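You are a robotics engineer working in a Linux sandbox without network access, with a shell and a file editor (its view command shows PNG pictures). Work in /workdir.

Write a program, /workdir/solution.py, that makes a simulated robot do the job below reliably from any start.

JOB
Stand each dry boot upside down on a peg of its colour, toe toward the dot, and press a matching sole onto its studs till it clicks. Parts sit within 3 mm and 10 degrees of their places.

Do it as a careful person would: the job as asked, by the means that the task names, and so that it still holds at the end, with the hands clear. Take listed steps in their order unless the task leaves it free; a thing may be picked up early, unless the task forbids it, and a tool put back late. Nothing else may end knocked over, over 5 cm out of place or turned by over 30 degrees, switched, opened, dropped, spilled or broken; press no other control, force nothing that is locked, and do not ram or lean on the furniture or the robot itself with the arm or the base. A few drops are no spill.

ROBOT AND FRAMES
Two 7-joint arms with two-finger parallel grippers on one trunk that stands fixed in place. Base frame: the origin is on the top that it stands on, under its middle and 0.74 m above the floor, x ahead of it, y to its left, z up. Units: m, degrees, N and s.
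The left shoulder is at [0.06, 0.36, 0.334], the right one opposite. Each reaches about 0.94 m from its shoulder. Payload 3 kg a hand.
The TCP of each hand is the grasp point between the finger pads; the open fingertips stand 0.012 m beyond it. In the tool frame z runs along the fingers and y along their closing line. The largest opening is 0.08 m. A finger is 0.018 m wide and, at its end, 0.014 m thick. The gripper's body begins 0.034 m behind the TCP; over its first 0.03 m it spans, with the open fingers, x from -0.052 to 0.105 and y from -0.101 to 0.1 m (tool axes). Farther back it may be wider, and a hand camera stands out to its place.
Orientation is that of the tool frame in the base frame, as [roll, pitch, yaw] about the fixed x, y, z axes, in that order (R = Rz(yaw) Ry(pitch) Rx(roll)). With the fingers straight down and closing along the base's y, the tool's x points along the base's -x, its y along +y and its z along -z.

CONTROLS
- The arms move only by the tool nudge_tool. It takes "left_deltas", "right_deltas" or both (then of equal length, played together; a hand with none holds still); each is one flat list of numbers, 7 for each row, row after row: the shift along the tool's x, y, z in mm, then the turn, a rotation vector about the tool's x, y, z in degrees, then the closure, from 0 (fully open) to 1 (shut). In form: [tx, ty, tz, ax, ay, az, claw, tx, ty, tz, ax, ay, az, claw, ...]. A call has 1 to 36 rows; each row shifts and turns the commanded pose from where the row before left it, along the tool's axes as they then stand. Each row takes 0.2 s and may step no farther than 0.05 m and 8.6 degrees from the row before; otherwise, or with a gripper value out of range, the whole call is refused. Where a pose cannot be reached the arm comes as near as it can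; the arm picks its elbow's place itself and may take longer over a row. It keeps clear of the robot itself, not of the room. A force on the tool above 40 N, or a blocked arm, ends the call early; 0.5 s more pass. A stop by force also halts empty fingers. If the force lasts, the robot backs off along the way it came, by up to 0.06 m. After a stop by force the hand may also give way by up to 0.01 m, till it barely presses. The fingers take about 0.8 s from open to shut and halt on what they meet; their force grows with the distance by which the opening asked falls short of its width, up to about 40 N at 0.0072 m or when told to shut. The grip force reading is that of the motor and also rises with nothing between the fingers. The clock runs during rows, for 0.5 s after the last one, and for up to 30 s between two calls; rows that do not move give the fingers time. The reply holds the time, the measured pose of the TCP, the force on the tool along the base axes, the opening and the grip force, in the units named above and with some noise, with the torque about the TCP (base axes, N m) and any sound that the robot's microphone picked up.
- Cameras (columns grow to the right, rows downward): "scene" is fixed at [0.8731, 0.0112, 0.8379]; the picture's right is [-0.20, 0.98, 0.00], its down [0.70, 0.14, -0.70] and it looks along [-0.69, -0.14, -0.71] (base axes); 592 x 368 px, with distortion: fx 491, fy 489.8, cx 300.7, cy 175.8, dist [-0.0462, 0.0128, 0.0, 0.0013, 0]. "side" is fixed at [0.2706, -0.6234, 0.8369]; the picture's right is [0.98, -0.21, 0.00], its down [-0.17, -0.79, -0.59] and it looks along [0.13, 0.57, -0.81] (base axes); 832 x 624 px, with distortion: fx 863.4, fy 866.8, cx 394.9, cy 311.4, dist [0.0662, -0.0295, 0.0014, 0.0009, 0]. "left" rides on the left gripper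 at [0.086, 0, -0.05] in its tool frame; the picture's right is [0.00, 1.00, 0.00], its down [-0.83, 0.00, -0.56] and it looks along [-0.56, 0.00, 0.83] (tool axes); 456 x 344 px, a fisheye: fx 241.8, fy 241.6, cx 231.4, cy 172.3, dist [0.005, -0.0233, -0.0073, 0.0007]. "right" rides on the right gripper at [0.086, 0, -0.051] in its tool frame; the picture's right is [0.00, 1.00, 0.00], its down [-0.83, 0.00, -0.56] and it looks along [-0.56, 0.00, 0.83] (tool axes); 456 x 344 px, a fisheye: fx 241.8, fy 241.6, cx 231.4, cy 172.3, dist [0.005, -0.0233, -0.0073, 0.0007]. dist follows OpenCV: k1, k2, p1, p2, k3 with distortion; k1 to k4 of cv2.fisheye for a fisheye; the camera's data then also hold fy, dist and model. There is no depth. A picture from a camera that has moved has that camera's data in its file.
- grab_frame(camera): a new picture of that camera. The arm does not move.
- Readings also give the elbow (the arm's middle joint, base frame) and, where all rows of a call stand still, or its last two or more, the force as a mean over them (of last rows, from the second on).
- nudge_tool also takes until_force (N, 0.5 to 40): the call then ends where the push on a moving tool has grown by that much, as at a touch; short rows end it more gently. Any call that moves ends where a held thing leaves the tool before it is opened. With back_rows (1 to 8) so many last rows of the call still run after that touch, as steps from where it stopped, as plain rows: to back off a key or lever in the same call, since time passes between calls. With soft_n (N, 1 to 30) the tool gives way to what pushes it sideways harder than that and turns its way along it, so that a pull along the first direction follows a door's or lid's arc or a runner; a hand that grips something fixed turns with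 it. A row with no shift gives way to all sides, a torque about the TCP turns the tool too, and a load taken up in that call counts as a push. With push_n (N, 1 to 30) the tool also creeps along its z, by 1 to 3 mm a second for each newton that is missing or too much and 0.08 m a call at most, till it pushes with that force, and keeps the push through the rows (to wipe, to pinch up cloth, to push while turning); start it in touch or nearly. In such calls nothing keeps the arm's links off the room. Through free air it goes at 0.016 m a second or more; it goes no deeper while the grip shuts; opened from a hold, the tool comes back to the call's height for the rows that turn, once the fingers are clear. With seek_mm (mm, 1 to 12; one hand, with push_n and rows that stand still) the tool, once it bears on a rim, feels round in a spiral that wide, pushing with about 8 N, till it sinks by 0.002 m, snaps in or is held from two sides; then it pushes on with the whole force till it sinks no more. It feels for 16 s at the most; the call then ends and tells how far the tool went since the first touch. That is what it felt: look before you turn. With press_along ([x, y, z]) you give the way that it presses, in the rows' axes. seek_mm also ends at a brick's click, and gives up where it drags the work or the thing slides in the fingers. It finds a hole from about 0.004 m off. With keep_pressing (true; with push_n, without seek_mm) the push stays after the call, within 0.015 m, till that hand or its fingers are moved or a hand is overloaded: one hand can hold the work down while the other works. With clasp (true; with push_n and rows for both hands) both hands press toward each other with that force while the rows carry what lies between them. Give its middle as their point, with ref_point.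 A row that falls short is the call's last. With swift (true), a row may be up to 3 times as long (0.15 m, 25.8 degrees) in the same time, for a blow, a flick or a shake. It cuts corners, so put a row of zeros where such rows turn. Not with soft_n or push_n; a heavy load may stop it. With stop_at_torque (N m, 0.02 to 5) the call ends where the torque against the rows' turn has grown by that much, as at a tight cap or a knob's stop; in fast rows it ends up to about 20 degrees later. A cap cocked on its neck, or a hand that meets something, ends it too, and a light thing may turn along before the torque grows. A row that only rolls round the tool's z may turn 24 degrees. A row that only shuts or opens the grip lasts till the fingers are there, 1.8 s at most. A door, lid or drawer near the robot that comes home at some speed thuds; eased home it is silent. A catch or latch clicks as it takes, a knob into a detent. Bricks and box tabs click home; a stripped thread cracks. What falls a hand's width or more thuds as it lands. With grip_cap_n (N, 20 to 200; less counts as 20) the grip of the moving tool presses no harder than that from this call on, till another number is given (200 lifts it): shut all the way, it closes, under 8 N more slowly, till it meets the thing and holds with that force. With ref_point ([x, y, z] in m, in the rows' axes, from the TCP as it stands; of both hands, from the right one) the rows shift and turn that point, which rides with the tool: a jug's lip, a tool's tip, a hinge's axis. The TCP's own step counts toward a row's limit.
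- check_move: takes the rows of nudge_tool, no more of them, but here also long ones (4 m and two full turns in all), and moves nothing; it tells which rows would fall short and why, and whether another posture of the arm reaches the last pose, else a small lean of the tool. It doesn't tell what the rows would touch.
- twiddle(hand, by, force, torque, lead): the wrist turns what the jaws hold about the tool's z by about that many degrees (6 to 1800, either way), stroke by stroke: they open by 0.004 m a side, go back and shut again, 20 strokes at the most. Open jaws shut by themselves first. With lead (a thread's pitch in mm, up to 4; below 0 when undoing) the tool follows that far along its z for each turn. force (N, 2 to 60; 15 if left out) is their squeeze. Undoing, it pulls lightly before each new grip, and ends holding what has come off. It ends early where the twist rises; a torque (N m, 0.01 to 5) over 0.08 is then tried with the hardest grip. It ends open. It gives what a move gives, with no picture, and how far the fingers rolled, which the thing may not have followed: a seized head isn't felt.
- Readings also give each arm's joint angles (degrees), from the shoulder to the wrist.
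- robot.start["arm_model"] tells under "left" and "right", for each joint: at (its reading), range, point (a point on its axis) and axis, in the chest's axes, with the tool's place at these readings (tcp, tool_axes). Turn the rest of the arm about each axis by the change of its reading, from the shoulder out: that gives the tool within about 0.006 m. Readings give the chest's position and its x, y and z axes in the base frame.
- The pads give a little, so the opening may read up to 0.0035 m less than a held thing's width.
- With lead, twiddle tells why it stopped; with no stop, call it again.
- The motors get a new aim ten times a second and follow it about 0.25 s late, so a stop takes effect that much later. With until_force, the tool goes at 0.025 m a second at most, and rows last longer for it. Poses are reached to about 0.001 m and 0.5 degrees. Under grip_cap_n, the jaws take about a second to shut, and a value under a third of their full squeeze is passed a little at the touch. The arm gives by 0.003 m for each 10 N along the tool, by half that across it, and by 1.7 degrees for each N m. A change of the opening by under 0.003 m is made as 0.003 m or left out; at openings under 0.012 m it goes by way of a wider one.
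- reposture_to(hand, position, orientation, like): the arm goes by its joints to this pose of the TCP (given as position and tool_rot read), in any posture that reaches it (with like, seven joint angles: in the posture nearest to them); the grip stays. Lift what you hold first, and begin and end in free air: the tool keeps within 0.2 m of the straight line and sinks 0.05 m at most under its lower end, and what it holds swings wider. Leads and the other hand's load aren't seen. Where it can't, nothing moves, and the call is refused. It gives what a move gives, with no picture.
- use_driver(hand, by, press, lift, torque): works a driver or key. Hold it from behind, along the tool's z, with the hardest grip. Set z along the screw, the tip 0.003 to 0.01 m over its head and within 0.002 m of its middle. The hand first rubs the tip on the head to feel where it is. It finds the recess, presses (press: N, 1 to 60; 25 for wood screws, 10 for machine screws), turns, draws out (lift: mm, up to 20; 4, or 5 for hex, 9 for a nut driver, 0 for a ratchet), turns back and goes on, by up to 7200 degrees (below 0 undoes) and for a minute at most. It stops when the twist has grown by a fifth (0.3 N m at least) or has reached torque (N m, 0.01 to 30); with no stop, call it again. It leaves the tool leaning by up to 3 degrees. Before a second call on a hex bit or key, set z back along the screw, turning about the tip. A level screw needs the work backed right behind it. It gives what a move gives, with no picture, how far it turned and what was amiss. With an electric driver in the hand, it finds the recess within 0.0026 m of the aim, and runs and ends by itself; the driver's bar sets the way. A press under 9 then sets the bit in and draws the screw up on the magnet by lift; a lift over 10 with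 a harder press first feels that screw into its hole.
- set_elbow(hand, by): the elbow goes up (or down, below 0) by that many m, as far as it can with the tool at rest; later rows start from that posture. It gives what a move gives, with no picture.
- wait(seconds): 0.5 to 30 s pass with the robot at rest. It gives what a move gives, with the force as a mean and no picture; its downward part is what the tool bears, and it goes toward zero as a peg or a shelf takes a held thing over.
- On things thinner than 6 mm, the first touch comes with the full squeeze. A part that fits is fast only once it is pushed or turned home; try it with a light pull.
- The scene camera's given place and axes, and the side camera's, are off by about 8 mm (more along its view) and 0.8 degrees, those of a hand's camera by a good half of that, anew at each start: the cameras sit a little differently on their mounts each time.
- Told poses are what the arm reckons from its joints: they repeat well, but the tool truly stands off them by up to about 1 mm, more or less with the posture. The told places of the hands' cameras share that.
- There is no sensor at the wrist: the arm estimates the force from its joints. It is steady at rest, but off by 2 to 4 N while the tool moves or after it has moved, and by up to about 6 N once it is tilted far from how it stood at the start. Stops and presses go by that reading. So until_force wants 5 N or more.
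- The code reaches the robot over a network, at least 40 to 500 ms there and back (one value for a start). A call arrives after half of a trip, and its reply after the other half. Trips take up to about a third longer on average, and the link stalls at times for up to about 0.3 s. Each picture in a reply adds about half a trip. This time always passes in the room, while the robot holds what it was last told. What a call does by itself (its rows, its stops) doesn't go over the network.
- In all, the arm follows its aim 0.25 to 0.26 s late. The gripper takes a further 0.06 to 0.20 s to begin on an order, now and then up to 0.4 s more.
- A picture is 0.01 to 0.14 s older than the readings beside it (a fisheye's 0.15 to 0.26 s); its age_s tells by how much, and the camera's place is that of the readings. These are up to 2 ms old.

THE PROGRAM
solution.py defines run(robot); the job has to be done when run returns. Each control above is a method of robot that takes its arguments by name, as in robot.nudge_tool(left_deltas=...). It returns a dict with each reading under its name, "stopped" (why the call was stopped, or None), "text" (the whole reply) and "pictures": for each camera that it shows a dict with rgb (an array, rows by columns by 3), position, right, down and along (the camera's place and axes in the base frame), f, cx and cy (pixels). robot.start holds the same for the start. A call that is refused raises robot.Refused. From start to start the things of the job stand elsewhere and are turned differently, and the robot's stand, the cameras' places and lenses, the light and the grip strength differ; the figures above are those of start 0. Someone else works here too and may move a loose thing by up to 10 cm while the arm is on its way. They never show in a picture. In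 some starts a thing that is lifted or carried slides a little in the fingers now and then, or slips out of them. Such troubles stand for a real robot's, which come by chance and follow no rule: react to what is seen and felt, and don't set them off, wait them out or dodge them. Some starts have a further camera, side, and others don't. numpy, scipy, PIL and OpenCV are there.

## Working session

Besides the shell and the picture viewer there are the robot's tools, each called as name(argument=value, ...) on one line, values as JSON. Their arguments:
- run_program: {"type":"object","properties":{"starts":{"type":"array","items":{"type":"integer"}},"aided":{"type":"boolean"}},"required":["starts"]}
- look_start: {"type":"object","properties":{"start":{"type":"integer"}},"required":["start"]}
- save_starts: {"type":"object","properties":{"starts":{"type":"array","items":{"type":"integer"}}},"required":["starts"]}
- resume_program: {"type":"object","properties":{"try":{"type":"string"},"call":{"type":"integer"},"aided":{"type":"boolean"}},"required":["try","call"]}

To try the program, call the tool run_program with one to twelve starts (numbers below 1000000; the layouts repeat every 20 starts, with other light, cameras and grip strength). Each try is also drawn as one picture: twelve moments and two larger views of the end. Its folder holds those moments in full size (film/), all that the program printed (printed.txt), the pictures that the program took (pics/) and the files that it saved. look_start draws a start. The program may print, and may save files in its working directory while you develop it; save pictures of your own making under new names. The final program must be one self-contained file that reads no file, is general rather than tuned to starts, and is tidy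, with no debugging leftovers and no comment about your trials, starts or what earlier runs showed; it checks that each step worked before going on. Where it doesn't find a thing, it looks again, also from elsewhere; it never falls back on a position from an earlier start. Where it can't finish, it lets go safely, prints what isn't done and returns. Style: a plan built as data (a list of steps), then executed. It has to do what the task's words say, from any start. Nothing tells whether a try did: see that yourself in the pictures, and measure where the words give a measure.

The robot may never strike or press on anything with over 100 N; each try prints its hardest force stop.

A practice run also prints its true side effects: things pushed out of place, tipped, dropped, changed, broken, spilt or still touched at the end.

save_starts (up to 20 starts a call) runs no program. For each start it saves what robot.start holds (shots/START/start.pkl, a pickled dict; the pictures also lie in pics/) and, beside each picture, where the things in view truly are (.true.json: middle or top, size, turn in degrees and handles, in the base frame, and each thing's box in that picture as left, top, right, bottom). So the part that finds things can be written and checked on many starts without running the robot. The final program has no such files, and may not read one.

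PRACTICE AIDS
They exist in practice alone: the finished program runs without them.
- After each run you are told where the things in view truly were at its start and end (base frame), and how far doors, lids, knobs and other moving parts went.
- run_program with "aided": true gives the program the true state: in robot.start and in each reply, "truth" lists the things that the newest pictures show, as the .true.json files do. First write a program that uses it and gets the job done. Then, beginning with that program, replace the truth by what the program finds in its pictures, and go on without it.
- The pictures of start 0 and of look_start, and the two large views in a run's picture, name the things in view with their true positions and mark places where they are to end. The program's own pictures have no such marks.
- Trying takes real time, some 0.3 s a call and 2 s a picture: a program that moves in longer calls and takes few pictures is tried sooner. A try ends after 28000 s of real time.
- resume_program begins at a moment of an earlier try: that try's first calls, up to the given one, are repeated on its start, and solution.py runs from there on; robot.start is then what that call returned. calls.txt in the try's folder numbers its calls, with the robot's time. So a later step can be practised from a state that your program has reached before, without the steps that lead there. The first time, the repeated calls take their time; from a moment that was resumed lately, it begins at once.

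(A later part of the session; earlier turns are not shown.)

```bash
cd /workdir; cat dev/p0_head.py dev/p1_geom.py dev/p2_arm.py dev/p5_room.py
```

```text
"""Stand four boots upside down on their pegs and press a sole onto each.

All seeing is done with the two hand cameras. The block's dots and rings give its frame and calibrate the cameras;
boots and soles are found by colour and measured by fitting their outlines. A part that cannot be taken in the grip
that it needs is handed over, or first laid on the mat. The job itself is the list PLAN at the end of this file.
"""

import collections
import contextlib
import copy
import functools
import itertools
import math

import cv2
import numpy as np
from scipy.ndimage import convolve1d, gaussian_filter1d
from scipy.optimize import least_squares
from scipy.spatial.distance import cdist
from scipy.spatial.transform import Rotation

X, Y, Z = np.eye(3)
DOWN = np.diag([-1.0, 1.0, -1.0])
HANDS = ("left", "right")


def unit(v):
    return v / (np.linalg.norm(v, axis=-1, keepdims=True) + 1e-12)


def turn(axis, degrees):
    """Rotation matrix (or a stack of them) about one axis."""
    return Rotation.from_rotvec(np.radians(degrees)[..., None] * np.asarray(axis)).as_matrix()


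def frame(rot=None, pos=None):
    pose = np.eye(4)
    if rot is not None:
        pose[:3, :3] = rot
    if pos is not None:
        pose[:3, 3] = pos
    return pose


def inverse(pose):
    return frame(pose[:3, :3].T, -pose[:3, :3].T @ pose[:3, 3])


def carry(pose, points):
    return np.asarray(points) @ pose[:3, :3].T + pose[:3, 3]


def shifted(pose, by):
    return frame(pos=by) @ pose


def backed(pose, distance):
    """The pose drawn back along its own z."""
    return pose @ frame(pos=-distance * Z)


def twist(six):
    return frame(Rotation.from_rotvec(six[3:]).as_matrix(), six[:3])


def untwist(pose):
    return np.r_[pose[:3, 3], Rotation.from_matrix(pose[:3, :3]).as_rotvec()]


def gap(a, b):
    """Distance (m) and angle (degrees) between two poses."""
    six = untwist(inverse(a) @ b)
    return np.linalg.norm(six[:3]), math.degrees(np.linalg.norm(six[3:]))


def heading(v):
    return math.degrees(math.atan2(v[1], v[0]))


def between(a, b, share):
    """The pose that lies a share of the way from a to b."""
    return a @ twist(share * untwist(inverse(a) @ b))


def balls(a, b, radius, count):
    """A capsule as a row of balls: x, y, z, radius."""
    return np.c_[np.linspace(a, b, count), np.full(count, radius)]


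def carry_balls(poses, outline):
    """Balls as they lie at a pose, or at each of a stack of poses."""
    places = outline[:, :3] @ np.swapaxes(poses[..., :3, :3], -1, -2) + poses[..., None, :3, 3]
    return np.concatenate([places, np.broadcast_to(outline[:, 3:], places.shape[:-1] + (1,))], -1)


def ball_distance(points, outline):
    if not len(outline):
        return np.ones(points.shape[:-1])
    return (cdist(points.reshape(-1, 3), outline[:, :3]) - outline[:, 3]).min(1).reshape(points.shape[:-1])


def box_distance(points, middle, half):
    q = np.abs(points - middle) - half
    return np.linalg.norm(np.maximum(q, 0), axis=-1) + np.minimum(q.max(axis=-1), 0)


def rod_distance(points, a, b, radius):
    a, b = np.asarray(a), np.asarray(b)
    s = np.clip((points - a) @ (b - a) / ((b - a) @ (b - a)), 0, 1)
    return np.linalg.norm(points - a - s[..., None] * (b - a), axis=-1) - radius


# ---------------------------------------------------------------- the arms

CAMERA_IN_TOOL = np.array([0.086, 0.0, -0.05])
HAND_BALLS = np.vstack([
    balls([0, -0.083, -0.053], [0, 0.083, -0.053], 0.022, 9),
    balls([0, -0.078, -0.075], [0, 0.078, -0.075], 0.027, 7),
    balls([0, 0, -0.100], [0, 0, -0.150], 0.046, 3),
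    balls([-0.034, 0, -0.052], [-0.034, 0, -0.070], 0.024, 2),
    balls([0.030, 0, -0.098], [0.072, 0, -0.074], 0.010, 3),
    balls([-0.046, -0.046, -0.124], [-0.046, 0.046, -0.124], 0.026, 2),
    balls([0, -0.086, -0.106], [0, 0.086, -0.106], 0.017, 2),
    [[0.096, 0, -0.063, 0.021]]])


def finger_balls(opening):
    tip = [(x, y, z, 0.002) for x in (-0.007, 0, 0.007) for y in (0.002, 0.012) for z in (0.010, 0.003, -0.004)]
    finger = np.array(tip + [(0, 0.011, -0.013, 0.009), (0, 0.018, -0.024, 0.010)]) + [0, opening / 2, 0, 0]
    return np.vstack([finger, finger * [1, -1, 1, 1]])


def angle_about(axis, a, b):
    """The turn about axis (degrees) that takes a toward b."""
    a = a - (a @ axis)[..., None] * axis
    b = b - (b @ axis)[..., None] * axis
    return np.degrees(np.arctan2(np.cross(a, b) @ axis, np.sum(a * b, -1)))


def two_turns(first, second, a, b, branch):
    """Angles such that turn(first) @ turn(second) @ a = b, for two square axes."""
    along_first, along_second = b @ first, a @ second
    rest = np.sum(b * b, -1) - along_first ** 2 - along_second ** 2
    middle = (along_first[..., None] * first + along_second[..., None] * second
              + (branch * np.sqrt(np.maximum(rest, 0)))[..., None] * np.cross(first, second))
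    return angle_about(first, middle, b), angle_about(second, a, middle), rest > 0


class Arm:
    """Kinematics and outline of one arm, from the model that the robot gives."""

    def __init__(self, model, chest):
        self.at = np.array(model["at"])
        self.low, self.high = np.array(model["range"]).T
        self.point = carry(chest, model["point"])
        self.axis = unit(np.array(model["axis"]) @ chest[:3, :3].T)
        axes = Rotation.from_matrix(np.array(model["tool_axes"]).T).as_matrix()
        self.tool = chest @ frame(axes, model["tcp"])
        self.shoulder, upper, elbow, self.wrist = self.point[1], self.point[2], self.point[3], self.point[4]
        forearm = self.axis[4] * np.sign(self.axis[4] @ (self.wrist - elbow))
        across, flange = -np.sign(self.shoulder[1]) * self.axis[5], self.point[6]
        back = -self.tool[:3, 2]
        self.links = [
            (1, balls(self.shoulder - 0.065 * self.axis[1], self.shoulder + 0.065 * self.axis[1], 0.062, 3)),
            (2, balls(0.7 * self.shoulder + 0.3 * upper, 0.2 * self.shoulder + 0.8 * upper, 0.062, 4)),
            (3, balls(elbow - 0.055 * self.axis[3], elbow + 0.055 * self.axis[3], 0.058, 3)),
            (4, balls(self.wrist - 0.31 * forearm, self.wrist - 0.20 * forearm, 0.060, 3)),
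            (4, balls(self.wrist - 0.17 * forearm + 0.05 * across,
                      self.wrist - 0.05 * forearm + 0.085 * across, 0.038, 3)),
            (5, balls(self.wrist - 0.005 * across, self.wrist + 0.08 * across, 0.052, 3)),
            (5, balls(flange + 0.09 * back, flange + 0.145 * back, 0.048, 2))]
        foot = self.shoulder * [1, 1, 0]
        self.column = np.vstack([balls(foot + 0.13 * Z, foot + 0.28 * Z, 0.060, 5),
                                 balls(foot + 0.03 * Z, foot + 0.03 * Z - 0.07 * X, 0.080, 3),
                                 balls(foot + 0.08 * Z, foot + 0.07 * Z - 0.04 * X, 0.066, 2)])

    def guard_distance(self, points):
        """Distance to the zone round either arm's column that the robot keeps its hands out of."""
        foot, points = np.abs(self.shoulder) * [1, 1, 0] + 0.04 * Z, np.where(Y > 0, np.abs(points), points)
        return np.minimum(rod_distance(points, foot, foot + 0.26 * Z, 0.108),
                          rod_distance(points, foot - 0.05 * X, foot - 0.15 * X, 0.125))

    def joint(self, index, degrees):
        rot = turn(self.axis[index], degrees)
        pose = np.tile(np.eye(4), rot.shape[:-2] + (1, 1))
        pose[..., :3, :3] = rot
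        pose[..., :3, 3] = self.point[index] - rot @ self.point[index]
        return pose

    def chain(self, joints):
        return list(itertools.accumulate(
            (self.joint(i, joints[..., i] - self.at[i]) for i in range(7)), np.matmul))

    def reach(self, joints):
        return self.chain(joints)[-1] @ self.tool

    def outline(self, joints):
        """Balls round the links, for each of a stack of postures."""
        chain = self.chain(joints)
        return np.concatenate([carry_balls(chain[index], part) for index, part in self.links], -2)

    def postures(self, pose, step=4.0):
        """All joint angles that reach a pose, sampled along the last joint."""
        last = np.arange(self.low[6], self.high[6], step) - self.at[6]
        rest = pose @ inverse(self.tool) @ self.joint(6, -last)
        wrist = rest[:, :3, :3] @ self.wrist + rest[:, :3, 3]
        a, b = self.wrist - self.point[3], self.shoulder - self.point[3]
        cosine = (a @ a + b @ b - np.sum((wrist - self.shoulder) ** 2, 1)) / (2 * np.linalg.norm(a) * np.linalg.norm(b))
        bend = angle_about(self.axis[3], a, b) - np.degrees(np.arccos(np.clip(cosine, -1, 1)))
        seen_from_hand = np.einsum("nji,nj->ni", rest[:, :3, :3], self.shoulder - wrist)
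        seen_from_forearm = turn(self.axis[3], -bend) @ b - a
        found = []
        for wrist_branch, shoulder_branch in itertools.product((1, -1), repeat=2):
            j5, j6, ok = two_turns(self.axis[4], self.axis[5], seen_from_hand, seen_from_forearm, wrist_branch)
            lower = turn(self.axis[3], bend) @ turn(self.axis[4], j5) @ turn(self.axis[5], j6)
            upper = rest[:, :3, :3] @ lower.transpose(0, 2, 1)
            j1, j2, _ = two_turns(self.axis[0], self.axis[1], np.broadcast_to(self.axis[2], wrist.shape),
                                  upper @ self.axis[2], shoulder_branch)
            roll = (turn(self.axis[0], j1) @ turn(self.axis[1], j2)).transpose(0, 2, 1) @ upper
            j3 = angle_about(self.axis[2], self.axis[1], roll @ self.axis[1])
            found.append(np.c_[j1, j2, j3, bend, j5, j6, last][ok & (np.abs(cosine) < 1)])
        middle = (self.low + self.high) / 2
        joints = (np.vstack(found) + self.at - middle + 180) % 360 - 180 + middle
        return joints[self.slack(joints) > 0]

    def agility(self, joints):
        """How freely the tool can be moved in its worst direction; nought in a singular posture."""
        chain = np.stack(self.chain(joints), -3)
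        axes = np.einsum("...jab,jb->...ja", chain[..., :3, :3], self.axis)
        points = np.einsum("...jab,jb->...ja", chain[..., :3, :3], self.point) + chain[..., :3, 3]
        tip = (chain[..., 6, :, :] @ self.tool)[..., None, :3, 3]
        return np.linalg.svd(np.concatenate([np.cross(axes, tip - points), 0.3 * axes], -1), compute_uv=False)[..., -1]

    def slack(self, joints):
        """Degrees to the nearest joint limit."""
        return np.minimum(joints - self.low, self.high - joints).min(-1)


# ---------------------------------------------------------------- the room and the way through it

MAT_TOP, BLOCK_TOP, PEG_TOP = 0.009, 0.034, 0.070
MAT_HALF, BLOCK_HALF = np.array([0.100, 0.250]), np.array([0.042, 0.092])
PEG_X, DOT_X, PEG_YS = -0.012, 0.020, (-0.066, -0.022, 0.022, 0.066)
SEAT = {BLUE: 0.0563, PINK: 0.0473}
STUD = 0.005


class Trouble(Exception):
    """A step did not work out."""


class NoWay(Trouble):
    """An arm could not be brought to a pose."""


class Moved(Trouble):
    """The block, or a part on it, is not where it was."""


class Missing(Trouble):
    """A part was not found in several searches of the whole table."""


class Part:
    """A boot or a sole: where it was last seen and how well, and the peg that it has gone to."""

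    def __init__(self, kind, pose, quality=1.0):
        self.kind, self.pose, self.quality, self.peg = kind, pose, quality, None

    @property
    def middle(self):
        return carry(self.pose, self.kind.middle)


class Room:
    """The things on the table. The block's frame lies on its top, with x from the pegs toward the dots."""

    def __init__(self):
        self.mat, self.block, self.colours, self.parts = None, None, None, []

    def peg(self, index):
        """The frame at the foot of a peg."""
        return self.block @ frame(pos=[PEG_X, PEG_YS[index], 0])

    def loose(self, kind=None):
        return [part for part in self.parts if part.peg is None and kind in (None, part.kind)]

    def at_pegs(self):
        return [part for part in self.parts if part.peg is not None]

    def mounted(self, kind):
        """The parts of a kind that are in their places, by peg."""
        return {part.peg: part for part in self.at_pegs() if part.kind is kind}

    def tops(self):
        """The uppermost part at each peg that has one."""
        soles_last = sorted(self.at_pegs(), key=lambda part: not part.kind.is_boot)
        return list({part.peg: part for part in soles_last}.values())

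    def place_for(self, kind, peg):
        """The pose in which a part is to end at a peg."""
        if kind.is_boot:
            return self.peg(peg) @ frame(turn(X, 180), SEAT[kind] * Z)
        boot = BOOT_FOR[self.colours[peg]]
        return self.peg(peg) @ frame(pos=[boot.joints.mean() - kind.joints.mean(), 0, SEAT[boot]])

    def peg_under(self, part):
        """The peg at whose place a part hangs, however it is turned; or None."""
        return next((peg for peg in range(4) if gap(self.place_for(part.kind, peg), part.pose)[0] < 0.015), None)

    def sits_well(self, part):
        """Whether a part at a peg was last seen in its place, allowing for the lean that a boot takes there."""
        allowed = (0.005, 9) if part.kind.is_boot else (0.004, 8)
        return np.all(np.less(gap(self.place_for(part.kind, part.peg), part.pose), allowed))

    def move_block(self, block):
        for part in self.at_pegs():
            part.pose = block @ inverse(self.block) @ part.pose
        self.block = block

    @staticmethod
    def outline(parts):
        return np.vstack([carry_balls(part.pose, part.kind.balls) for part in parts] + [np.zeros((0, 4))])

    def support(self, point):
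        """The height of the flat top that lies under a point."""
        for pose, half in ((self.block, BLOCK_HALF), (self.mat, MAT_HALF)):
            if np.all(np.abs(carry(inverse(pose), point)[:2]) < half):
                return pose[2, 3]
        return 0.0

    def fixed_distance(self, points):
        """Distance to the table, the wall, the things at the side, the robot's pole, the mat and the block."""
        near = [points[..., 2], points[..., 0] + 0.26,
                box_distance(points, [-0.1, -0.85, 0], [0.25, 0.3, 0.26]),
                np.maximum(np.hypot(points[..., 0], points[..., 1]) - 0.051, points[..., 2] - 0.05),
                rod_distance(points, [0, 0, 0], [0, 0, 0.06], 0.042),
                box_distance(points, [-0.027, 0, 0.093], [0.098, 0.023, 0.009]) - 0.005,
                rod_distance(points, [-0.005, 0, 0.1], [-0.16, 0, 0.8], 0.027)]
        if self.block is None:
            return np.min(near + [points[..., 2] - 0.11], 0)
        on_block = carry(inverse(self.block), points)
        near += [box_distance(carry(inverse(self.mat), points), -0.02 * Z, np.r_[MAT_HALF + 0.001, 0.02]),
                 box_distance(on_block, -0.02 * Z, np.r_[BLOCK_HALF + 0.001, 0.02])]
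        near += [rod_distance(on_block, [PEG_X, y, 0], [PEG_X, y, PEG_TOP - BLOCK_TOP - 0.003], 0.005) for y in PEG_YS]
        return np.min(near, 0)

    def is_open(self, point, eye):
        """Whether nothing fixed, and no part at a peg, hides a place from an eye."""
        line = point + np.arange(0.008, min(0.2, np.linalg.norm(eye - point)), 0.004)[:, None] * unit(eye - point)
        return np.all(self.fixed_distance(line) > 0) and np.all(ball_distance(line, self.outline(self.at_pegs())) > 0)

    def clearance(self, outline, skip=(), others=()):
        """For each stack of balls, its distance from the room, from the parts not skipped and from other balls."""
        things = np.vstack([self.outline([part for part in self.parts if part not in skip]), *others])
        points = outline[..., :3]
        return (np.minimum(self.fixed_distance(points), ball_distance(points, things)) - outline[..., 3]).min(-1)


def hand_outline(opening, load=None):
    """Balls round a hand in the tool's frame; load is a held part's kind and its pose in that frame."""
    held = [] if load is None else [carry_balls(load[1], load[0].balls)]
    return np.vstack([HAND_BALLS, finger_balls(opening)] + held)


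BODY, BARE = len(HAND_BALLS), len(hand_outline(0))
BEST_MERIT, GOOD_MERIT, FAIR_MERIT = 265, 235, 215


class Planner:
    """Postures and paths of one arm among the things of the room and the balls round the other arm."""

    def __init__(self, arm, room, outline, others, skip, shunned):
        self.arm, self.room, self.outline, self.others = arm, room, outline, others
        self.skip, self.shunned = skip, shunned

    def hand_clearance(self, poses):
        outline = carry_balls(poses, self.outline)
        guard = self.arm.guard_distance(outline[..., :BARE, :3]) - outline[..., :BARE, 3]
        standing = self.room.outline(self.room.at_pegs())
        body = ball_distance(outline[..., :BODY, :3], standing) - outline[..., :BODY, 3] - 0.005
        whole = self.room.clearance(outline, self.skip, [self.others, self.arm.column])
        return np.min([whole, guard.min(-1), body.min(-1)], 0)

    def link_clearance(self, joints):
        """How far the links are from the room and from the arm's own body, each less a margin."""
        links = self.arm.outline(joints)
        lower = np.concatenate([links[:, 13:], carry_balls(self.arm.reach(joints), HAND_BALLS)], 1)[:, :, None]
        upper = links[:, None, :7]
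        own = np.linalg.norm(lower[..., :3] - upper[..., :3], axis=-1) - lower[..., 3] - upper[..., 3]
        column = ball_distance(links[:, 7:, :3], self.arm.column) - links[:, 7:, 3]
        outside = self.room.clearance(links[:, 3:], self.skip, [self.others]) - 0.008
        return outside, np.minimum(own.min((1, 2)) - 0.026, column.min(1) - 0.045)

    def postures(self, pose, near=None, pull=0.25):
        """The clear postures at a pose and their merits, best first."""
        joints = self.arm.postures(pose, 2.0)
        joints = joints[self.arm.slack(joints) > 4]
        if not len(joints):
            return joints, np.zeros(0)
        outside, own = self.link_clearance(joints)
        agility, elbow = self.arm.agility(joints), self.arm.outline(joints)[:, 8, 2]
        merit = (3 * np.minimum(self.arm.slack(joints), 16) + 1000 * np.minimum(outside, 0.04)
                 + 1000 * np.minimum(own, 0.025) + 430 * np.minimum(agility, 0.07) + 200 * elbow
                 - 0.3 * np.abs(joints[:, 2]) - 0.4 * np.maximum(np.abs(joints[:, 4]) - 90, 0))
        if near is not None:
            merit = merit - pull * np.abs(joints - near).max(1)
        order = [i for i in np.argsort(-merit) if min(outside[i], own[i], agility[i] - 0.012) > 0]
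        return joints[order], merit[order]

    def follow(self, poses, near=None, pull=0.25):
        """Merit and joint angles for poses that the arm can go through one after the other, or None."""
        if self.hand_clearance(np.array(poses)).min() < 0:
            return None
        if any(np.all(np.less(gap(pose, bad), (0.01, 20))) for pose in poses for bad in self.shunned):
            return None
        options = []
        for pose in poses:
            options.append(self.postures(pose, None if options else near, pull))
            if not len(options[-1][0]):
                return None
        best = None
        for first, merit in zip(*options[0]):
            chain = [first]
            for (joints, _), a, b in zip(options[1:], poses, poses[1:]):
                change = np.abs(joints - chain[-1]).max(1)
                distance, angle = gap(a, b)
                if change.min() > 8 + 400 * distance + 1.5 * angle:
                    break
                chain.append(joints[change.argmin()])
            else:
                best = merit, chain
                break
        return best

    def move_test(self, ends, widest):
        """A test for even joint moves; the farther from both ends, the more clearance it asks, up to the widest."""
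        tips = self.arm.reach(ends)
        outside, own = self.link_clearance(ends)
        at_ends = np.minimum(outside, self.hand_clearance(tips))

        @functools.lru_cache(None)
        def clear(a, b):
            joints = np.linspace(a, b, 3 + int(np.abs(np.subtract(a, b)).max() / 3))
            poses = self.arm.reach(joints)
            away = cdist(poses[:, :3, 3], tips[:, :3, 3])
            wanted = np.minimum((np.minimum(0.6 * at_ends, at_ends - 0.001) + 4 * widest * away).min(1), widest)
            if np.any(self.hand_clearance(poses) < wanted):
                return False
            outside, from_self = self.link_clearance(joints)
            return np.all(outside > wanted) and from_self.min() > min(own.min(), 0) - 0.002

        return clear

    def plain_route(self, start, goal, clear):
        """The shortest of the routes that go straight, or up, over by at most one bend, and down; or None."""
        def raised(joints):
            found, pose = [joints], self.arm.reach(np.array(joints))
            for lift in (0.08 * Z, 0.16 * Z, 0.12 * Z + 0.06 * X):
                options = self.postures(shifted(pose, lift), joints, pull=3)[0]
                found += [tuple(options[0])] if len(options) else []
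            return found

        def length(path):
            joints = np.array(path)
            return (np.linalg.norm(np.diff(joints[:, :6], axis=0), axis=1).sum()
                    + 200 * np.linalg.norm(np.diff(self.arm.reach(joints)[:, :3, 3], axis=0), axis=1).sum())

        if clear(start, goal):
            return [start, goal]
        legs = [(a, b) for a in raised(start) if clear(start, a) for b in raised(goal) if clear(b, goal)]
        random = np.random.default_rng(0)
        paths = [[start, a, b, goal] for a, b in legs]
        for _ in range(150):
            a, b = legs[random.integers(len(legs))] if legs else (start, goal)
            via = np.add(a, b) / 2 + random.normal(size=7) * [25, 25, 25, 25, 30, 35, 30]
            paths.append([start, a, tuple(np.clip(via, self.arm.low + 8, self.arm.high - 8)), b, goal])
        return next((path for path in sorted(paths, key=length) if all(map(clear, path, path[1:]))), None)

    def searched_route(self, start, goal, clear):
        """A route from growing trees of clear moves from both ends till they meet; or None."""
        random, trees = np.random.default_rng(0), [[[start]], [[goal]]]
        for attempt in range(1500):
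            tree, other = trees[attempt % 2], trees[1 - attempt % 2]
            aim = random.uniform(self.arm.low + 8, self.arm.high - 8)
            branch = tree[cdist([aim], [path[-1] for path in tree]).argmin()]
            stride = min(random.uniform(8, 60), np.linalg.norm(aim - branch[-1]))
            tip = tuple(branch[-1] + stride * unit(aim - branch[-1]))
            if clear(branch[-1], tip):
                tree.append(branch + [tip])
                facing = other[cdist([tip], [path[-1] for path in other]).argmin()]
                if clear(tip, facing[-1]):
                    path = tree[-1] + facing[::-1]
                    path, short = path[::-1] if attempt % 2 else path, [0]
                    while short[-1] < len(path) - 1:
                        later = range(len(path) - 1, short[-1], -1)
                        short.append(next(i for i in later if clear(path[short[-1]], path[i])))
                    return [path[i] for i in short]
        return None

    def route(self, start, goal):
        """Postures between which the joints can move evenly from start to goal."""
        for widest, way in itertools.product((0.025, 0.01), (self.plain_route, self.searched_route)):
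            path = way(tuple(start), tuple(goal), self.move_test(np.array([start, goal]), widest))
            if path:
                return [np.array(b) for a, b in zip(path, path[1:]) if a != b] or [goal]
        raise NoWay("no route was found")

    def pieces(self, start, goal):
        """An even joint move cut into pieces along which the tool goes nearly straight, and has room to go straight."""
        poses = self.arm.reach(np.linspace(start, goal, 12))
        tips = poses[:, :3, 3]
        stray = rod_distance(tips, tips[0], tips[-1] + 1e-6, 0).max()
        room = self.hand_clearance(np.array([between(poses[0], poses[-1], share) for share in np.linspace(0, 1, 12)]))
        level = tips[:, 2].min() > min(tips[0, 2], tips[-1, 2]) - 0.025
        if stray < 0.004 or stray < 0.12 and level and room.min() >= min(0.02, room[0], room[-1]) - 0.003:
            return [goal]
        return self.pieces(start, (start + goal) / 2) + self.pieces((start + goal) / 2, goal)
```

```bash
cd /workdir; cat dev/p6_hand.py dev/p9_grip.py; cat dev/spy.py dev/devrun.py dev/final.py
```

```text
# ---------------------------------------------------------------- the hands

WIDEST = 0.08
PLAY = 0.005


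class Hand:
    """One arm with its gripper and its camera."""

    def __init__(self, cell, name):
        self.cell, self.name, self.side = cell, name, 1 if name == "left" else -1
        start = cell.readings
        self.arm = Arm(start["arm_model"][name], frame(np.array(start["chest axes"]).T, start["chest position"]))
        picture = start["pictures"][name]
        axes = Rotation.from_matrix(np.c_[picture["right"], picture["down"], picture["along"]]).as_matrix()
        self.camera = Camera(inverse(self.pose) @ frame(axes, picture["position"]))
        self.closure = 1 - self.opening / WIDEST
        self.part, self.grip, self.hold, self.grip_width = None, None, None, 0.0
        self.shunned = []
        self.home = frame(turn(Z, 20 * self.side) @ DOWN, [0.44, 0.52 * self.side, 0.36])
        self.home_joints = self.planner(others=np.zeros((0, 4))).postures(self.home)[0][0]

    def reading(self, what):
        return self.cell.readings[f"{self.name}_{what}"]

    @property
    def pose(self):
        rot = Rotation.from_euler("xyz", self.reading("tool_rot"), degrees=True).as_matrix()
        return frame(rot, self.reading("position"))

    @property
    def joints(self):
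        return np.array(self.reading("joint angles"))

    @property
    def opening(self):
        return self.reading("opening")

    @property
    def other(self):
        return next(hand for hand in self.cell.hands if hand is not self)

    def own_outline(self, opening=None):
        return hand_outline(opening or self.opening, self.part and (self.part.kind, self.hold))

    def outline(self, joints=None, own=None):
        """Balls round the whole arm, as it stands or in another posture."""
        pose = self.pose if joints is None else self.arm.reach(joints)
        return np.vstack([self.arm.column, self.arm.outline(self.joints if joints is None else joints),
                          carry_balls(pose, self.own_outline() if own is None else own)])

    def planner(self, own=None, others=None, skip=()):
        return Planner(self.arm, self.cell.room, self.own_outline() if own is None else own,
                       self.other.outline() if others is None else others, skip, self.shunned)

    def planner_alone(self, own=None, skip=()):
        """A planner for the time when the other arm is parked."""
        return self.planner(own, self.other.outline(self.other.home_joints), skip)

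    def order(self, rows, **options):
        """Play rows of shift (mm) and turn (degrees) at the present closure; tells why they stopped, if they did."""
        for first in range(0, len(rows), 36):
            deltas = [float(value) for row in rows[first:first + 36] for value in (*row, self.closure)]
            if self.cell.ask("nudge_tool", **{self.name + "_deltas": deltas}, **options):
                break
        return self.cell.readings["stopped"]

    def move(self, target, step=0.02, **options):
        """Go to a pose in a straight line."""
        distance, angle = gap(self.pose, target)
        count = max(1, math.ceil(distance / step), math.ceil(angle / 6))
        poses = [between(self.pose, target, share) for share in np.linspace(0, 1, count + 1)]
        rows = [untwist(inverse(a) @ b) * np.repeat([1000, 180 / math.pi], 3) for a, b in zip(poses, poses[1:])]
        return self.order(rows + [np.zeros(6)], **options)

    def settle(self, target, within=0.0005, step=0.02):
        """Go to a pose through free air and work off what the joints fall short by."""
        for _ in range(5):
            if self.move(target, step, until_force=12):
                raise Trouble(f"the {self.name} hand met something on its way")
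            distance, angle = gap(self.pose, target)
            if distance < within and angle < 0.5 + 300 * within:
                return
        if distance > within + 0.002:
            raise Trouble(f"the {self.name} arm does not get to its place")

    def swing(self, joints, pose, halvings=4):
        """One even move of the joints; one that the robot refuses is made in two halves."""
        angles = Rotation.from_matrix(pose[:3, :3]).as_euler("xyz", degrees=True)
        try:
            if self.cell.ask("reposture_to", hand=self.name, position=pose[:3, 3].tolist(),
                             orientation=angles.tolist(), like=joints.tolist()):
                raise Trouble(f"the {self.name} arm was stopped on its way")
        except NoWay:
            if not halvings:
                raise
            half = (self.joints + joints) / 2
            self.swing(half, self.arm.reach(half), halvings - 1)
            self.swing(joints, pose, halvings - 1)

    def go(self, target, joints):
        """Go to a pose and posture by the joints, on a way that keeps clear of everything.

        A pose that is not reached is shunned for the rest of the step."""
        planner = self.planner()
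        with contextlib.suppress(NoWay):
            for _ in range(3):
                route = planner.route(self.joints, joints)
                for leg in [piece for a, b in zip([self.joints] + route, route) for piece in planner.pieces(a, b)]:
                    self.swing(leg, target if np.array_equal(leg, joints) else self.arm.reach(leg))
                    if np.abs(self.joints - leg).max() > 25:
                        break
                if np.all(np.less(gap(self.pose, target), (0.005, 3))):
                    return
        self.shunned.append(target)
        raise NoWay(f"no clear way for the {self.name} arm")

    def open(self, width):
        self.closure = 1 - min(width, WIDEST) / WIDEST
        self.order([np.zeros(6)])

    def shut(self, force):
        self.closure = 1.0
        self.order([np.zeros(6)], grip_cap_n=force)

    def look(self):
        self.cell.ask("wait", seconds=0.5)
        picture = self.cell.robot.grab_frame(camera=self.name)["pictures"][self.name]
        return View(picture, self.pose, self.opening, self.camera)

    def best_view(self, poses, near=None, dislike=3.0):
        """Merit, pose and joint angles of the handiest of some poses, the earlier ones preferred; or None."""
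        planner, found = self.planner_alone(), []
        for rank, pose in enumerate(poses):
            if any(merit > BEST_MERIT - dislike * rank for merit, _, _ in found):
                break
            room = planner.hand_clearance(pose)
            reached = room > 0.008 and planner.follow([pose], *((self.joints, 0.25) if near is None else (near, 2)))
            if reached:
                found.append((reached[0] - dislike * rank - 1000 * max(0.02 - room, 0), pose, reached[1][0]))
        return max(found, key=lambda option: option[0], default=None)

    def view(self, poses, near=None):
        """A list with a picture from one of the poses, or an empty list if none can be had."""
        found = self.best_view(poses, near)
        if found is None:
            return []
        self.other.park()
        try:
            self.go(*found[1:])
        except NoWay as trouble:
            print(f"a view was left out: {trouble}")
            return []
        return [self.look()]

    def park(self):
        if gap(self.pose, self.home)[0] > 0.01:
            self.go(self.home, self.home_joints)

    def take(self, part, grip):
        """Shut on a part that lies between the fingers, which centres and squares it."""
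        self.shut(30 if part.kind.is_boot else 200)
        if abs(self.opening - grip.width) > 0.004:
            self.open(grip.width + 2 * PLAY)
            raise Trouble(f"the fingers missed the {part.kind.name}")
        off = untwist(inverse(self.pose) @ part.pose @ grip.pose)
        self.hold = twist(off * [1, 0, 1, 1, 1, 0]) @ inverse(grip.pose)
        self.part, self.grip, self.grip_width = part, grip, self.opening
        if part in self.cell.room.parts:
            self.cell.room.parts.remove(part)

    def release(self, play=PLAY):
        """Open the fingers a little; the part that they held is returned with its pose."""
        part, self.part = self.part, None
        part.pose = self.pose @ self.hold
        self.open(self.grip_width + 2 * play)
        return part

    def check_grip(self):
        """If the fingers have run empty, reckon that their part lies beneath them."""
        if self.part and self.opening < 0.6 * self.grip_width:
            room, part, self.part = self.cell.room, self.part, None
            below = carry(self.pose @ self.hold, part.kind.middle) * [1, 1, 0]
            room.parts.append(Part(part.kind, frame(part.kind.rests[0], below + (room.support(below) + 0.005) * Z)))
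            raise Trouble(f"the {part.kind.name} slipped out of the {self.name} hand")


def viewpoint(target, distance, azimuth, elevation):
    """The tool's pose that points its camera at a target."""
    rot = turn(Z, azimuth) @ turn(Y, elevation - 56) @ DOWN
    return frame(rot, target - rot @ (distance * np.array([-0.56, 0, 0.83]) + CAMERA_IN_TOOL))


class Cell:
    """The robot, its latest readings and what is known of the room."""

    def __init__(self, robot):
        self.robot, self.readings, self.clicked = robot, robot.start, False
        self.room, self.overviews, self.tried = Room(), 0, []
        self.hands = [Hand(self, name) for name in HANDS]

    def ask(self, control, **arguments):
        """Call a control; tells why it was stopped, if it was."""
        try:
            self.readings = getattr(self.robot, control)(**arguments)
        except self.robot.Refused as refusal:
            raise NoWay(f"{control} was refused: {refusal}") from refusal
        self.clicked |= any(word in str(self.readings.get("heard")) for word in ("snap", "click"))
        for hand in self.hands:
            hand.check_grip()
        return self.readings["stopped"]


# ---------------------------------------------------------------- grips, and which hand uses which

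Grip = collections.namedtuple("Grip", "pose width cost")
Pick = collections.namedtuple("Pick", "merit hand grip joints")
Drag = collections.namedtuple("Drag", "merit hand tool shift joints")


def final_grip(kind):
    """The grip by the sides in which a part goes onto its place, the camera behind the heel."""
    if kind.is_boot:
        return Grip(frame(turn(Z, 180), [kind.joints.mean(), 0, -0.001]), kind.width, 0)
    return Grip(frame(DOWN, [-0.001, 0, 0.0135]), kind.width, 0)


@functools.lru_cache(None)
def all_grips(kind):
    """Grips from every side, as the tool's pose in the part's frame."""
    if kind.is_boot:
        shaft, foot = 1.42 * kind.width * Z, kind.joints.mean() * X + 0.005 * Z
        closings = [(X, shaft, kind.width + 0.0015, 0), (Y, shaft, kind.width, 5), (Y, foot, kind.width, 5),
                    (X, foot, 1.96 * kind.width, 25), (Z, (kind.height - STUD) / 2 * Z, kind.height + STUD, 50)]
        depths = (0.0045, 0.008)
    else:
        closings = [(Y, 0.0036 * Z, kind.width, 0), (X, 0.0036 * Z, kind.length, 20)]
        depths = (0.003, 0.007, 0.0099, 0.0115)
    grips = []
    for (axis, middle, width, cost), sign, angle in itertools.product(closings, (1, -1), range(0, 360, 15)):
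        along = turn(axis, angle) @ np.roll(axis, 1)
        rot = np.c_[np.cross(sign * axis, along), sign * axis, along]
        for depth, aside in itertools.product(depths, (0, 0.005, -0.005)):
            pose = frame(rot, middle - rot @ [aside, 0, depth])
            outline = carry_balls(pose, np.vstack([hand_outline(width + 2 * PLAY), finger_balls(width + 0.003)]))
            if (kind.distance(outline[:, :3]) - outline[:, 3]).min() > 0.0003:
                grips.append(Grip(pose, width, cost + 1500 * abs(aside) + 2e5 * (depth - 0.004) ** 2))
    return grips


@functools.lru_cache(None)
def giving_grips(kind):
    """The grips that leave room for the other hand to take the part by its final grip."""
    final = final_grip(kind)
    taker = np.vstack([carry_balls(backed(final.pose, back), hand_outline(final.width + 3 * PLAY))
                       for back in (0, 0.02)])
    grips = []
    for grip in all_grips(kind):
        giver = carry_balls(grip.pose, hand_outline(grip.width + 2 * PLAY))
        room = (ball_distance(giver[:, :3], taker) - giver[:, 3]).min()
        body = (ball_distance(giver[:BODY, :3], taker) - HAND_BALLS[:, 3]).min()
        if room > 0.002 and body > 0.006:
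            grips.append(grip._replace(cost=grip.cost + 1500 * max(0.018 - body, 0)))
    return grips


def above(tool, back=0.05):
    """From a grip's pose, the pose at which the camera and not the fingers stands over the part."""
    return tool @ frame(pos=[-0.068, 0, -back])


def plan_picks(hands, part, grips, count=1, beside=None):
    """The best ways to take a part up by one of the grips, as many for each hand as asked."""
    tools = np.array([part.pose @ grip.pose for grip in grips])
    costs = np.array([grip.cost for grip in grips]) + 0.4 * np.degrees(np.arccos(np.clip(-tools[:, 2, 2], -1, 1)))
    picks = []
    for hand in hands:
        body, found, tried = hand.planner_alone(HAND_BALLS, [part, beside]), [], set()
        for width in {grip.width for grip in grips}:
            planner = hand.planner_alone(hand_outline(width + 2 * PLAY), [part, beside])
            chosen = np.flatnonzero([grip.width == width for grip in grips] & (tools[:, 2, 2] < -0.6))
            if len(chosen):
                way_in = [backed(tools[chosen], back) for back in (0, 0.01, 0.02, 0.04)]
                clear = np.min([planner.hand_clearance(poses) for poses in way_in], 0) > 0.0006
                tight = 2000 * np.maximum(0.008 - body.hand_clearance(tools[chosen]), 0)
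                found += [(costs[index] + more, index, planner) for index, more in zip(chosen[clear], tight[clear])]
        own = []
        for cost, index, planner in sorted(found, key=lambda option: option[:2]):
            way = tuple(np.round(tools[index, :3, :3].ravel(), 2))
            if way in tried or sum(pick.merit > BEST_MERIT - cost for pick in own) >= count:
                continue
            tried.add(way)
            reached = planner.follow([backed(tools[index], 0.04), tools[index], shifted(tools[index], 0.06 * Z)])
            if reached:
                own.append(Pick(reached[0] - cost, hand, grips[index], reached[1][0]))
        picks += sorted(own, key=lambda pick: -pick.merit)[:count]
    return sorted(picks, key=lambda pick: -pick.merit)


def plan_peg(hand, kind, pegs):
    """The merit and number of the peg that a hand serves best with a part in its final grip, or None."""
    room, grip, found = hand.cell.room, final_grip(kind), []
    for peg in pegs:
        tool = room.place_for(kind, peg) @ grip.pose
        planner = hand.planner_alone(hand_outline(grip.width), [part for part in room.parts if part.peg == peg])
        reached = planner.follow([backed(tool, 0.06), tool])
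        if reached and planner.follow([above(tool, 0.06)]):
            found.append((reached[0], peg))
    return max(found, default=None)


def plan_meeting(giver, kind, hold, width):
    """Where a part that one hand holds can be handed over: its pose there and both arms' joint angles, or None."""
    taker, grip, mat = giver.other, final_grip(kind), giver.cell.room.mat
    to_giver, to_taker = -hold[2, :3], -grip.pose[:3, 2]
    across = unit(to_giver - to_taker) * giver.side
    upward = unit(to_giver + to_taker + 0.01 * np.cross(across, X + Y + Z))
    upward = unit(upward - (upward @ across) * across)
    level = np.array([np.cross(across, upward), across, upward])
    rolls = (0, 20, -20) if to_giver @ to_taker > -0.8 else range(0, 360, 45)
    places, best = ((0.05, 0.15), (0.09, 0.19), (0.15, 0.2)), None
    for (forward, height), roll, yaw in itertools.product(places, rolls, (0, 25, -25)):
        pose = frame(turn(Z, yaw) @ turn(Y, roll) @ level, [mat[0, 3] + forward, mat[1, 3] / 2, height])
        giving, taking = pose @ inverse(hold), pose @ grip.pose
        planner = giver.planner_alone(hand_outline(width, (kind, hold)))
        gives = planner.hand_clearance(giving) > 0.015 and planner.follow([giving, backed(giving, 0.06)])
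        if not gives:
            continue
        planner = taker.planner(hand_outline(grip.width + 3 * PLAY), giver.outline(gives[1][0], hand_outline(width)))
        takes = planner.follow([backed(taking, 0.05), taking])
        if takes and (best is None or min(gives[0], takes[0]) - 100 * forward > best[0]):
            best = min(gives[0], takes[0]) - 100 * forward, pose, gives[1][0], takes[1][0]
            if best[0] > GOOD_MERIT:
                break
    return best and best[1:]


def plan_fetch(cell, part, pegs, least=FAIR_MERIT):
    """How to get a part into its final grip: the pick, whether it is then handed over, and the peg; or None."""
    kind, found = part.kind, []
    at_peg = {hand: plan_peg(hand, kind, pegs) for hand in cell.hands}
    if kind.is_boot or part.pose[2, 2] > 0.999:
        for pick in plan_picks([hand for hand in cell.hands if at_peg[hand]], part, [final_grip(kind)]):
            found.append((min(pick.merit, at_peg[pick.hand][0]), pick, False, at_peg[pick.hand][1]))
    if all(option[0] < least for option in found) and (kind.is_boot or part.pose[2, 2] < 0.5):
        for pick in plan_picks([hand for hand in cell.hands if at_peg[hand.other]], part, giving_grips(kind)):
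            found.append((min(pick.merit, at_peg[pick.hand.other][0]), pick, True, at_peg[pick.hand.other][1]))
    for merit, pick, handed, peg in sorted(found, key=lambda option: -option[0]):
        if merit >= least and (not handed or plan_meeting(pick.hand, kind, inverse(pick.grip.pose), pick.grip.width)):
            return pick, handed, peg
    return None


def plan_put_down(hand, kind, hold, width, pegs=(), lean=0):
    """A free place on the mat for a held part, if possible one from which it can be fetched.

    Returns the tool's pose there and the joint angles over it, or None. With a lean the tool stands more upright
    by so many degrees than it would with the part lying flat."""
    cell, room = hand.cell, hand.cell.room
    spots = [carry(room.mat, [x, y, 0]) for x in (0.055, 0.0, -0.055) for y in np.arange(-0.21, 0.22, 0.035)]
    spots = [spot for spot in spots if room.clearance(np.r_[spot + 0.04 * Z, 0.0][None]) > 0.031
             and ball_distance(spot, room.outline(room.loose())) > 0.045]
    spots.sort(key=lambda spot: np.linalg.norm(spot[:2] - [0.4, 0.04 * hand.side]))
    rest = max(kind.rests, key=lambda rest: -(rest @ hold[2, :3])[2])
    rest = turn(unit(np.cross(rest @ hold[2, :3], -Z)), lean) @ rest
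    planner, found = hand.planner_alone(hand_outline(width + 2 * PLAY)), []
    for spot, yaw in itertools.product(spots[:8], range(0, 360, 45)):
        pose = frame(turn(Z, yaw) @ rest, spot - turn(Z, yaw) @ rest @ kind.middle)
        pose = shifted(pose, (MAT_TOP - kind.lowest(pose)) * Z)
        tool = pose @ inverse(hold)
        tool = shifted(tool, np.clip(0.001 - planner.hand_clearance(tool), 0, 0.004 + 0.0002 * lean) * Z)
        reached = planner.follow([shifted(tool, 0.06 * Z), tool, backed(tool, 0.04)], hand.joints)
        if reached:
            found.append((reached[0], pose, tool, reached[1][0]))
    found.sort(key=lambda option: -option[0])
    best, ease = found[0] if found else None, 0
    for option in found[:30] if pegs and not lean else ():
        plan = plan_fetch(cell, Part(kind, option[1]), pegs)
        if plan and plan[0].merit > ease:
            best, ease = option, plan[0].merit
            if ease > GOOD_MERIT:
                break
    return best and best[2:]


@functools.lru_cache(None)
def fingertip_poses():
    """Poses of a shut hand, upright or leaning, whose lowest fingertip edge lies at the origin."""
    leans = [np.eye(3)] + [turn(turn(Z, way) @ X, lean) for lean in (8, 16, 24, 32) for way in range(0, 360, 45)]
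    poses = []
    for lean, yaw in itertools.product(leans, range(0, 360, 10)):
        rot = lean @ turn(Z, yaw) @ DOWN
        tips = finger_balls(0)[:, :3] @ rot.T
        poses.append(frame(rot, 0.002 * Z - tips[tips[:, 2] < tips[:, 2].min() + 0.0005].mean(0)))
    return np.array(poses)


def plan_drag(cell, part, least=0):
    """How a fingertip can draw a sole that lies flat to a place where its grip has at least some merit, or None."""
    room, kind, level = cell.room, part.kind, cell.room.support(part.middle)
    if kind.is_boot or abs(part.pose[2, 2]) < 0.98:
        return None
    spots = carry(part.pose, np.outer([-0.35, 0, 0.35], kind.length * X)) * [1, 1, 0] + (level + 0.007) * Z
    tools = np.vstack([shifted(fingertip_poses(), spot) for spot in spots])
    whole, body = (cell.hands[0].planner_alone(own, [part]).hand_clearance for own in (hand_outline(0), HAND_BALLS))
    tools, found = tools[np.minimum(whole(tools), whole(backed(tools, 0.04))) > 0.001], []
    for length, way in itertools.product((0.04, 0.07, 0.1), range(0, 360, 30) if len(tools) else ()):
        shift = length * turn(Z, way) @ X
        steps = np.linspace(0, 1, 9)[:, None] * shift
        swept = carry_balls(np.array([shifted(part.pose, step + 0.003 * Z) for step in steps[1:]]), kind.balls)
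        end = part.middle + 1.3 * shift
        if (room.clearance(swept, [part], [hand.arm.column for hand in cell.hands]).min() < 0.002
                or abs(room.support(end) - level) > 0.002 or end[0] < min(0.09, part.middle[0]) - 0.001):
            continue
        free = np.min([body(shifted(tools, step)) for step in [*steps, shift + 0.03 * Z]], 0)
        drags = []
        for hand, index in itertools.product(cell.hands, np.argsort(0.005 * tools[:, 2, 2] - free)[:5]):
            tool = tools[index]
            path = [backed(tool, 0.04), tool] + [shifted(tool, step) for step in (shift / 2, shift, shift + 0.04 * Z)]
            reached = hand.planner_alone(hand_outline(0), [part]).follow(path)
            if reached:
                drags.append(Drag(reached[0] + 3000 * min(free[index], 0.012), hand, tool, shift, reached[1][0]))
        if drags:
            picks = plan_picks(cell.hands, Part(kind, shifted(part.pose, shift)), all_grips(kind), beside=part)
            roomy = np.mean(body(shifted(fingertip_poses(), end)) > 0)
            ease = min(picks[0].merit, GOOD_MERIT) if picks else 100 * roomy
            drag = max(drags, key=lambda drag: drag.merit)
            if ease > least:
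                found.append((ease + 0.3 * drag.merit - 50 * length, drag))
    return max(found, key=lambda option: option[0])[1] if found else None


import pickle, time, builtins, traceback
np.set_printoptions(precision=4, suppress=True, linewidth=200)
OUT = open('trace.txt', 'w') if __name__ != '__main__' else None
def print(*a):
    builtins.print(*a, file=OUT, flush=True)
class Spy:
    def __init__(s, robot):
        s.r = robot; s.start = robot.start; s.Refused = robot.Refused; s.log = []; s.last = robot.start; s.tag = ''; s.times = {}; s.n = 0; s.calls = []
    def __getattr__(s, name):
        def call(**kw):
            t0 = time.time()
            try: r = getattr(s.r, name)(**kw)
            except s.r.Refused as e:
                s.calls.append((name, kw, None))
                if 'hand' in kw: print('   @refused', kw['hand'], np.round(s.last[kw['hand'] + '_joint angles']).astype(int), np.round(kw['like']).astype(int), np.round(kw['position'], 3))
                else: print('   @refused', e)
                raise
            s.n += 1
            s.times.setdefault(name, []).append(time.time() - t0)
            s.calls.append((name, kw, {k: v for k, v in r.items() if k not in ('pictures', 'text')}))
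            if name == 'grab_frame':
                cam = kw['camera']; d = dict(r['pictures'][cam]); d.update(cam=cam, tag=s.tag, truth=r.get('truth'), t=s.last['t'])
                for h in HANDS:
                    d[h + '_pose'] = frame(Rotation.from_euler('xyz', s.last[h + '_tool_rot'], degrees=True).as_matrix(), s.last[h + '_position'])
                    d[h + '_opening'] = s.last[h + '_opening']; d[h + '_q'] = np.array(s.last[h + '_joint angles'])
                d['state'] = dict(block=CELL.room.block, mat=CELL.room.mat, colours=CELL.room.colours, parts=[(p.kind.colour, p.pose, p.peg, p.quality) for p in CELL.room.parts],
                                  cams=[(h.camera.mount, h.camera.white) for h in CELL.hands], held=[h.part and (h.part.kind.colour, h.hold) for h in CELL.hands])
                s.log.append(d)
            elif name != 'check_move':
                s.last = r
                if r['stopped'] and kw.get('until_force') != 6 or r.get('heard') not in (None, 'snap'): print('   @', r['t'], 'call', s.n, name, r['stopped'], r.get('heard'))
            return r
        return call
    def save(s):
        st = {k: v for k, v in s.start.items() if k != 'text'}
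        pickle.dump(dict(start=st, log=s.log, calls=s.calls), open('log.pkl', 'wb'))
        print('times', {k: (len(v), round(sum(v) / len(v), 2)) for k, v in s.times.items()}, 'cpu', round(time.process_time()))
SPY = CELL = None
def TRACE(*a):
    print(' ', round(SPY.last['t']), len(SPY.log), *[np.round(x, 3 if np.abs(x).max() < 1.01 and len(x) == 3 else 2 if np.abs(x).max() < 1.01 else 1) if isinstance(x, np.ndarray) else x for x in a])
_run = run
_init = Cell.__init__
def _cell(self, robot):
    global CELL
    _init(self, robot); CELL = self
Cell.__init__ = _cell
def run(robot):
    global SPY
    SPY = Spy(robot)
    try: _run(SPY)
    finally: SPY.save()
import re,sys
P="p0_head p1_geom p2_arm p3_see p4_fit p5_room p6_hand p7_find p8_parts p9_grip p10_job".split()
src=''.join(open(f'/workdir/dev/{p}.py').read() for p in P)
src=''.join(l for l in src.splitlines(True) if 'TRACE' not in l)
open(sys.argv[1],'w').write(src.rstrip('\n')+'\n')
```

```bash
cd /workdir; ls runs | tail -40; ls runs/032_start4089 runs/032_start4089/pics | tail -30; cat solution.py; sed -n 395,412p runs/028_start4089/calls.txt | cut -c1-400
```

```text
025_start2067
025_start2090
025_start2112
025_start2133
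025_start2155
025_start2176
025_start2199
025_start2214
026_start1261
026_start2021
026_start2241
026_start2261
027_start3000
027_start3021
027_start3043
027_start3067
027_start3090
027_start3112
027_start3133
027_start3155
027_start3176
027_start3199
027_start3205
027_start3231
028_start4002
028_start4024
028_start4046
028_start4068
028_start4089
028_start4114
028_start4137
028_start4158
028_start4172
028_start4190
028_start4216
028_start4232
029_start4089
030_start4089
031_start4089
032_start4089
runs/032_start4089:
calls.txt
film
film.png
pics
printed.txt
solution.py

runs/032_start4089/pics:
452_left.json
452_left.png
453_scene.json
453_scene.png
454_side.json
454_side.png
from PIL import Image
def run(robot):
    s = robot.start
    print({k: v for k, v in s.items() if k.startswith('left') or k in ('t', 'stopped', 'heard')})
    robot.wait(seconds=0.5)
    for cam in ('left', 'scene', 'side'):
        try: robot.grab_frame(camera=cam)
        except robot.Refused as e: print(cam, 'refused')
395 609.1 s grab_frame
396 610.2 s reposture_to
397 611.4 s wait
398 611.5 s grab_frame
399 613.5 s nudge_tool
400 614.6 s nudge_tool
401 615.7 s nudge_tool
402 616.7 s nudge_tool
403 617.7 s nudge_tool
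404 618.8 s nudge_tool
405 619.9 s nudge_tool
406 621.7 s nudge_tool
407 623.5 s nudge_tool
408 626.2 s reposture_to
409 627.4 s wait
410 627.5 s grab_frame
411 630.3 s reposture_to
412 631.4 s wait
```

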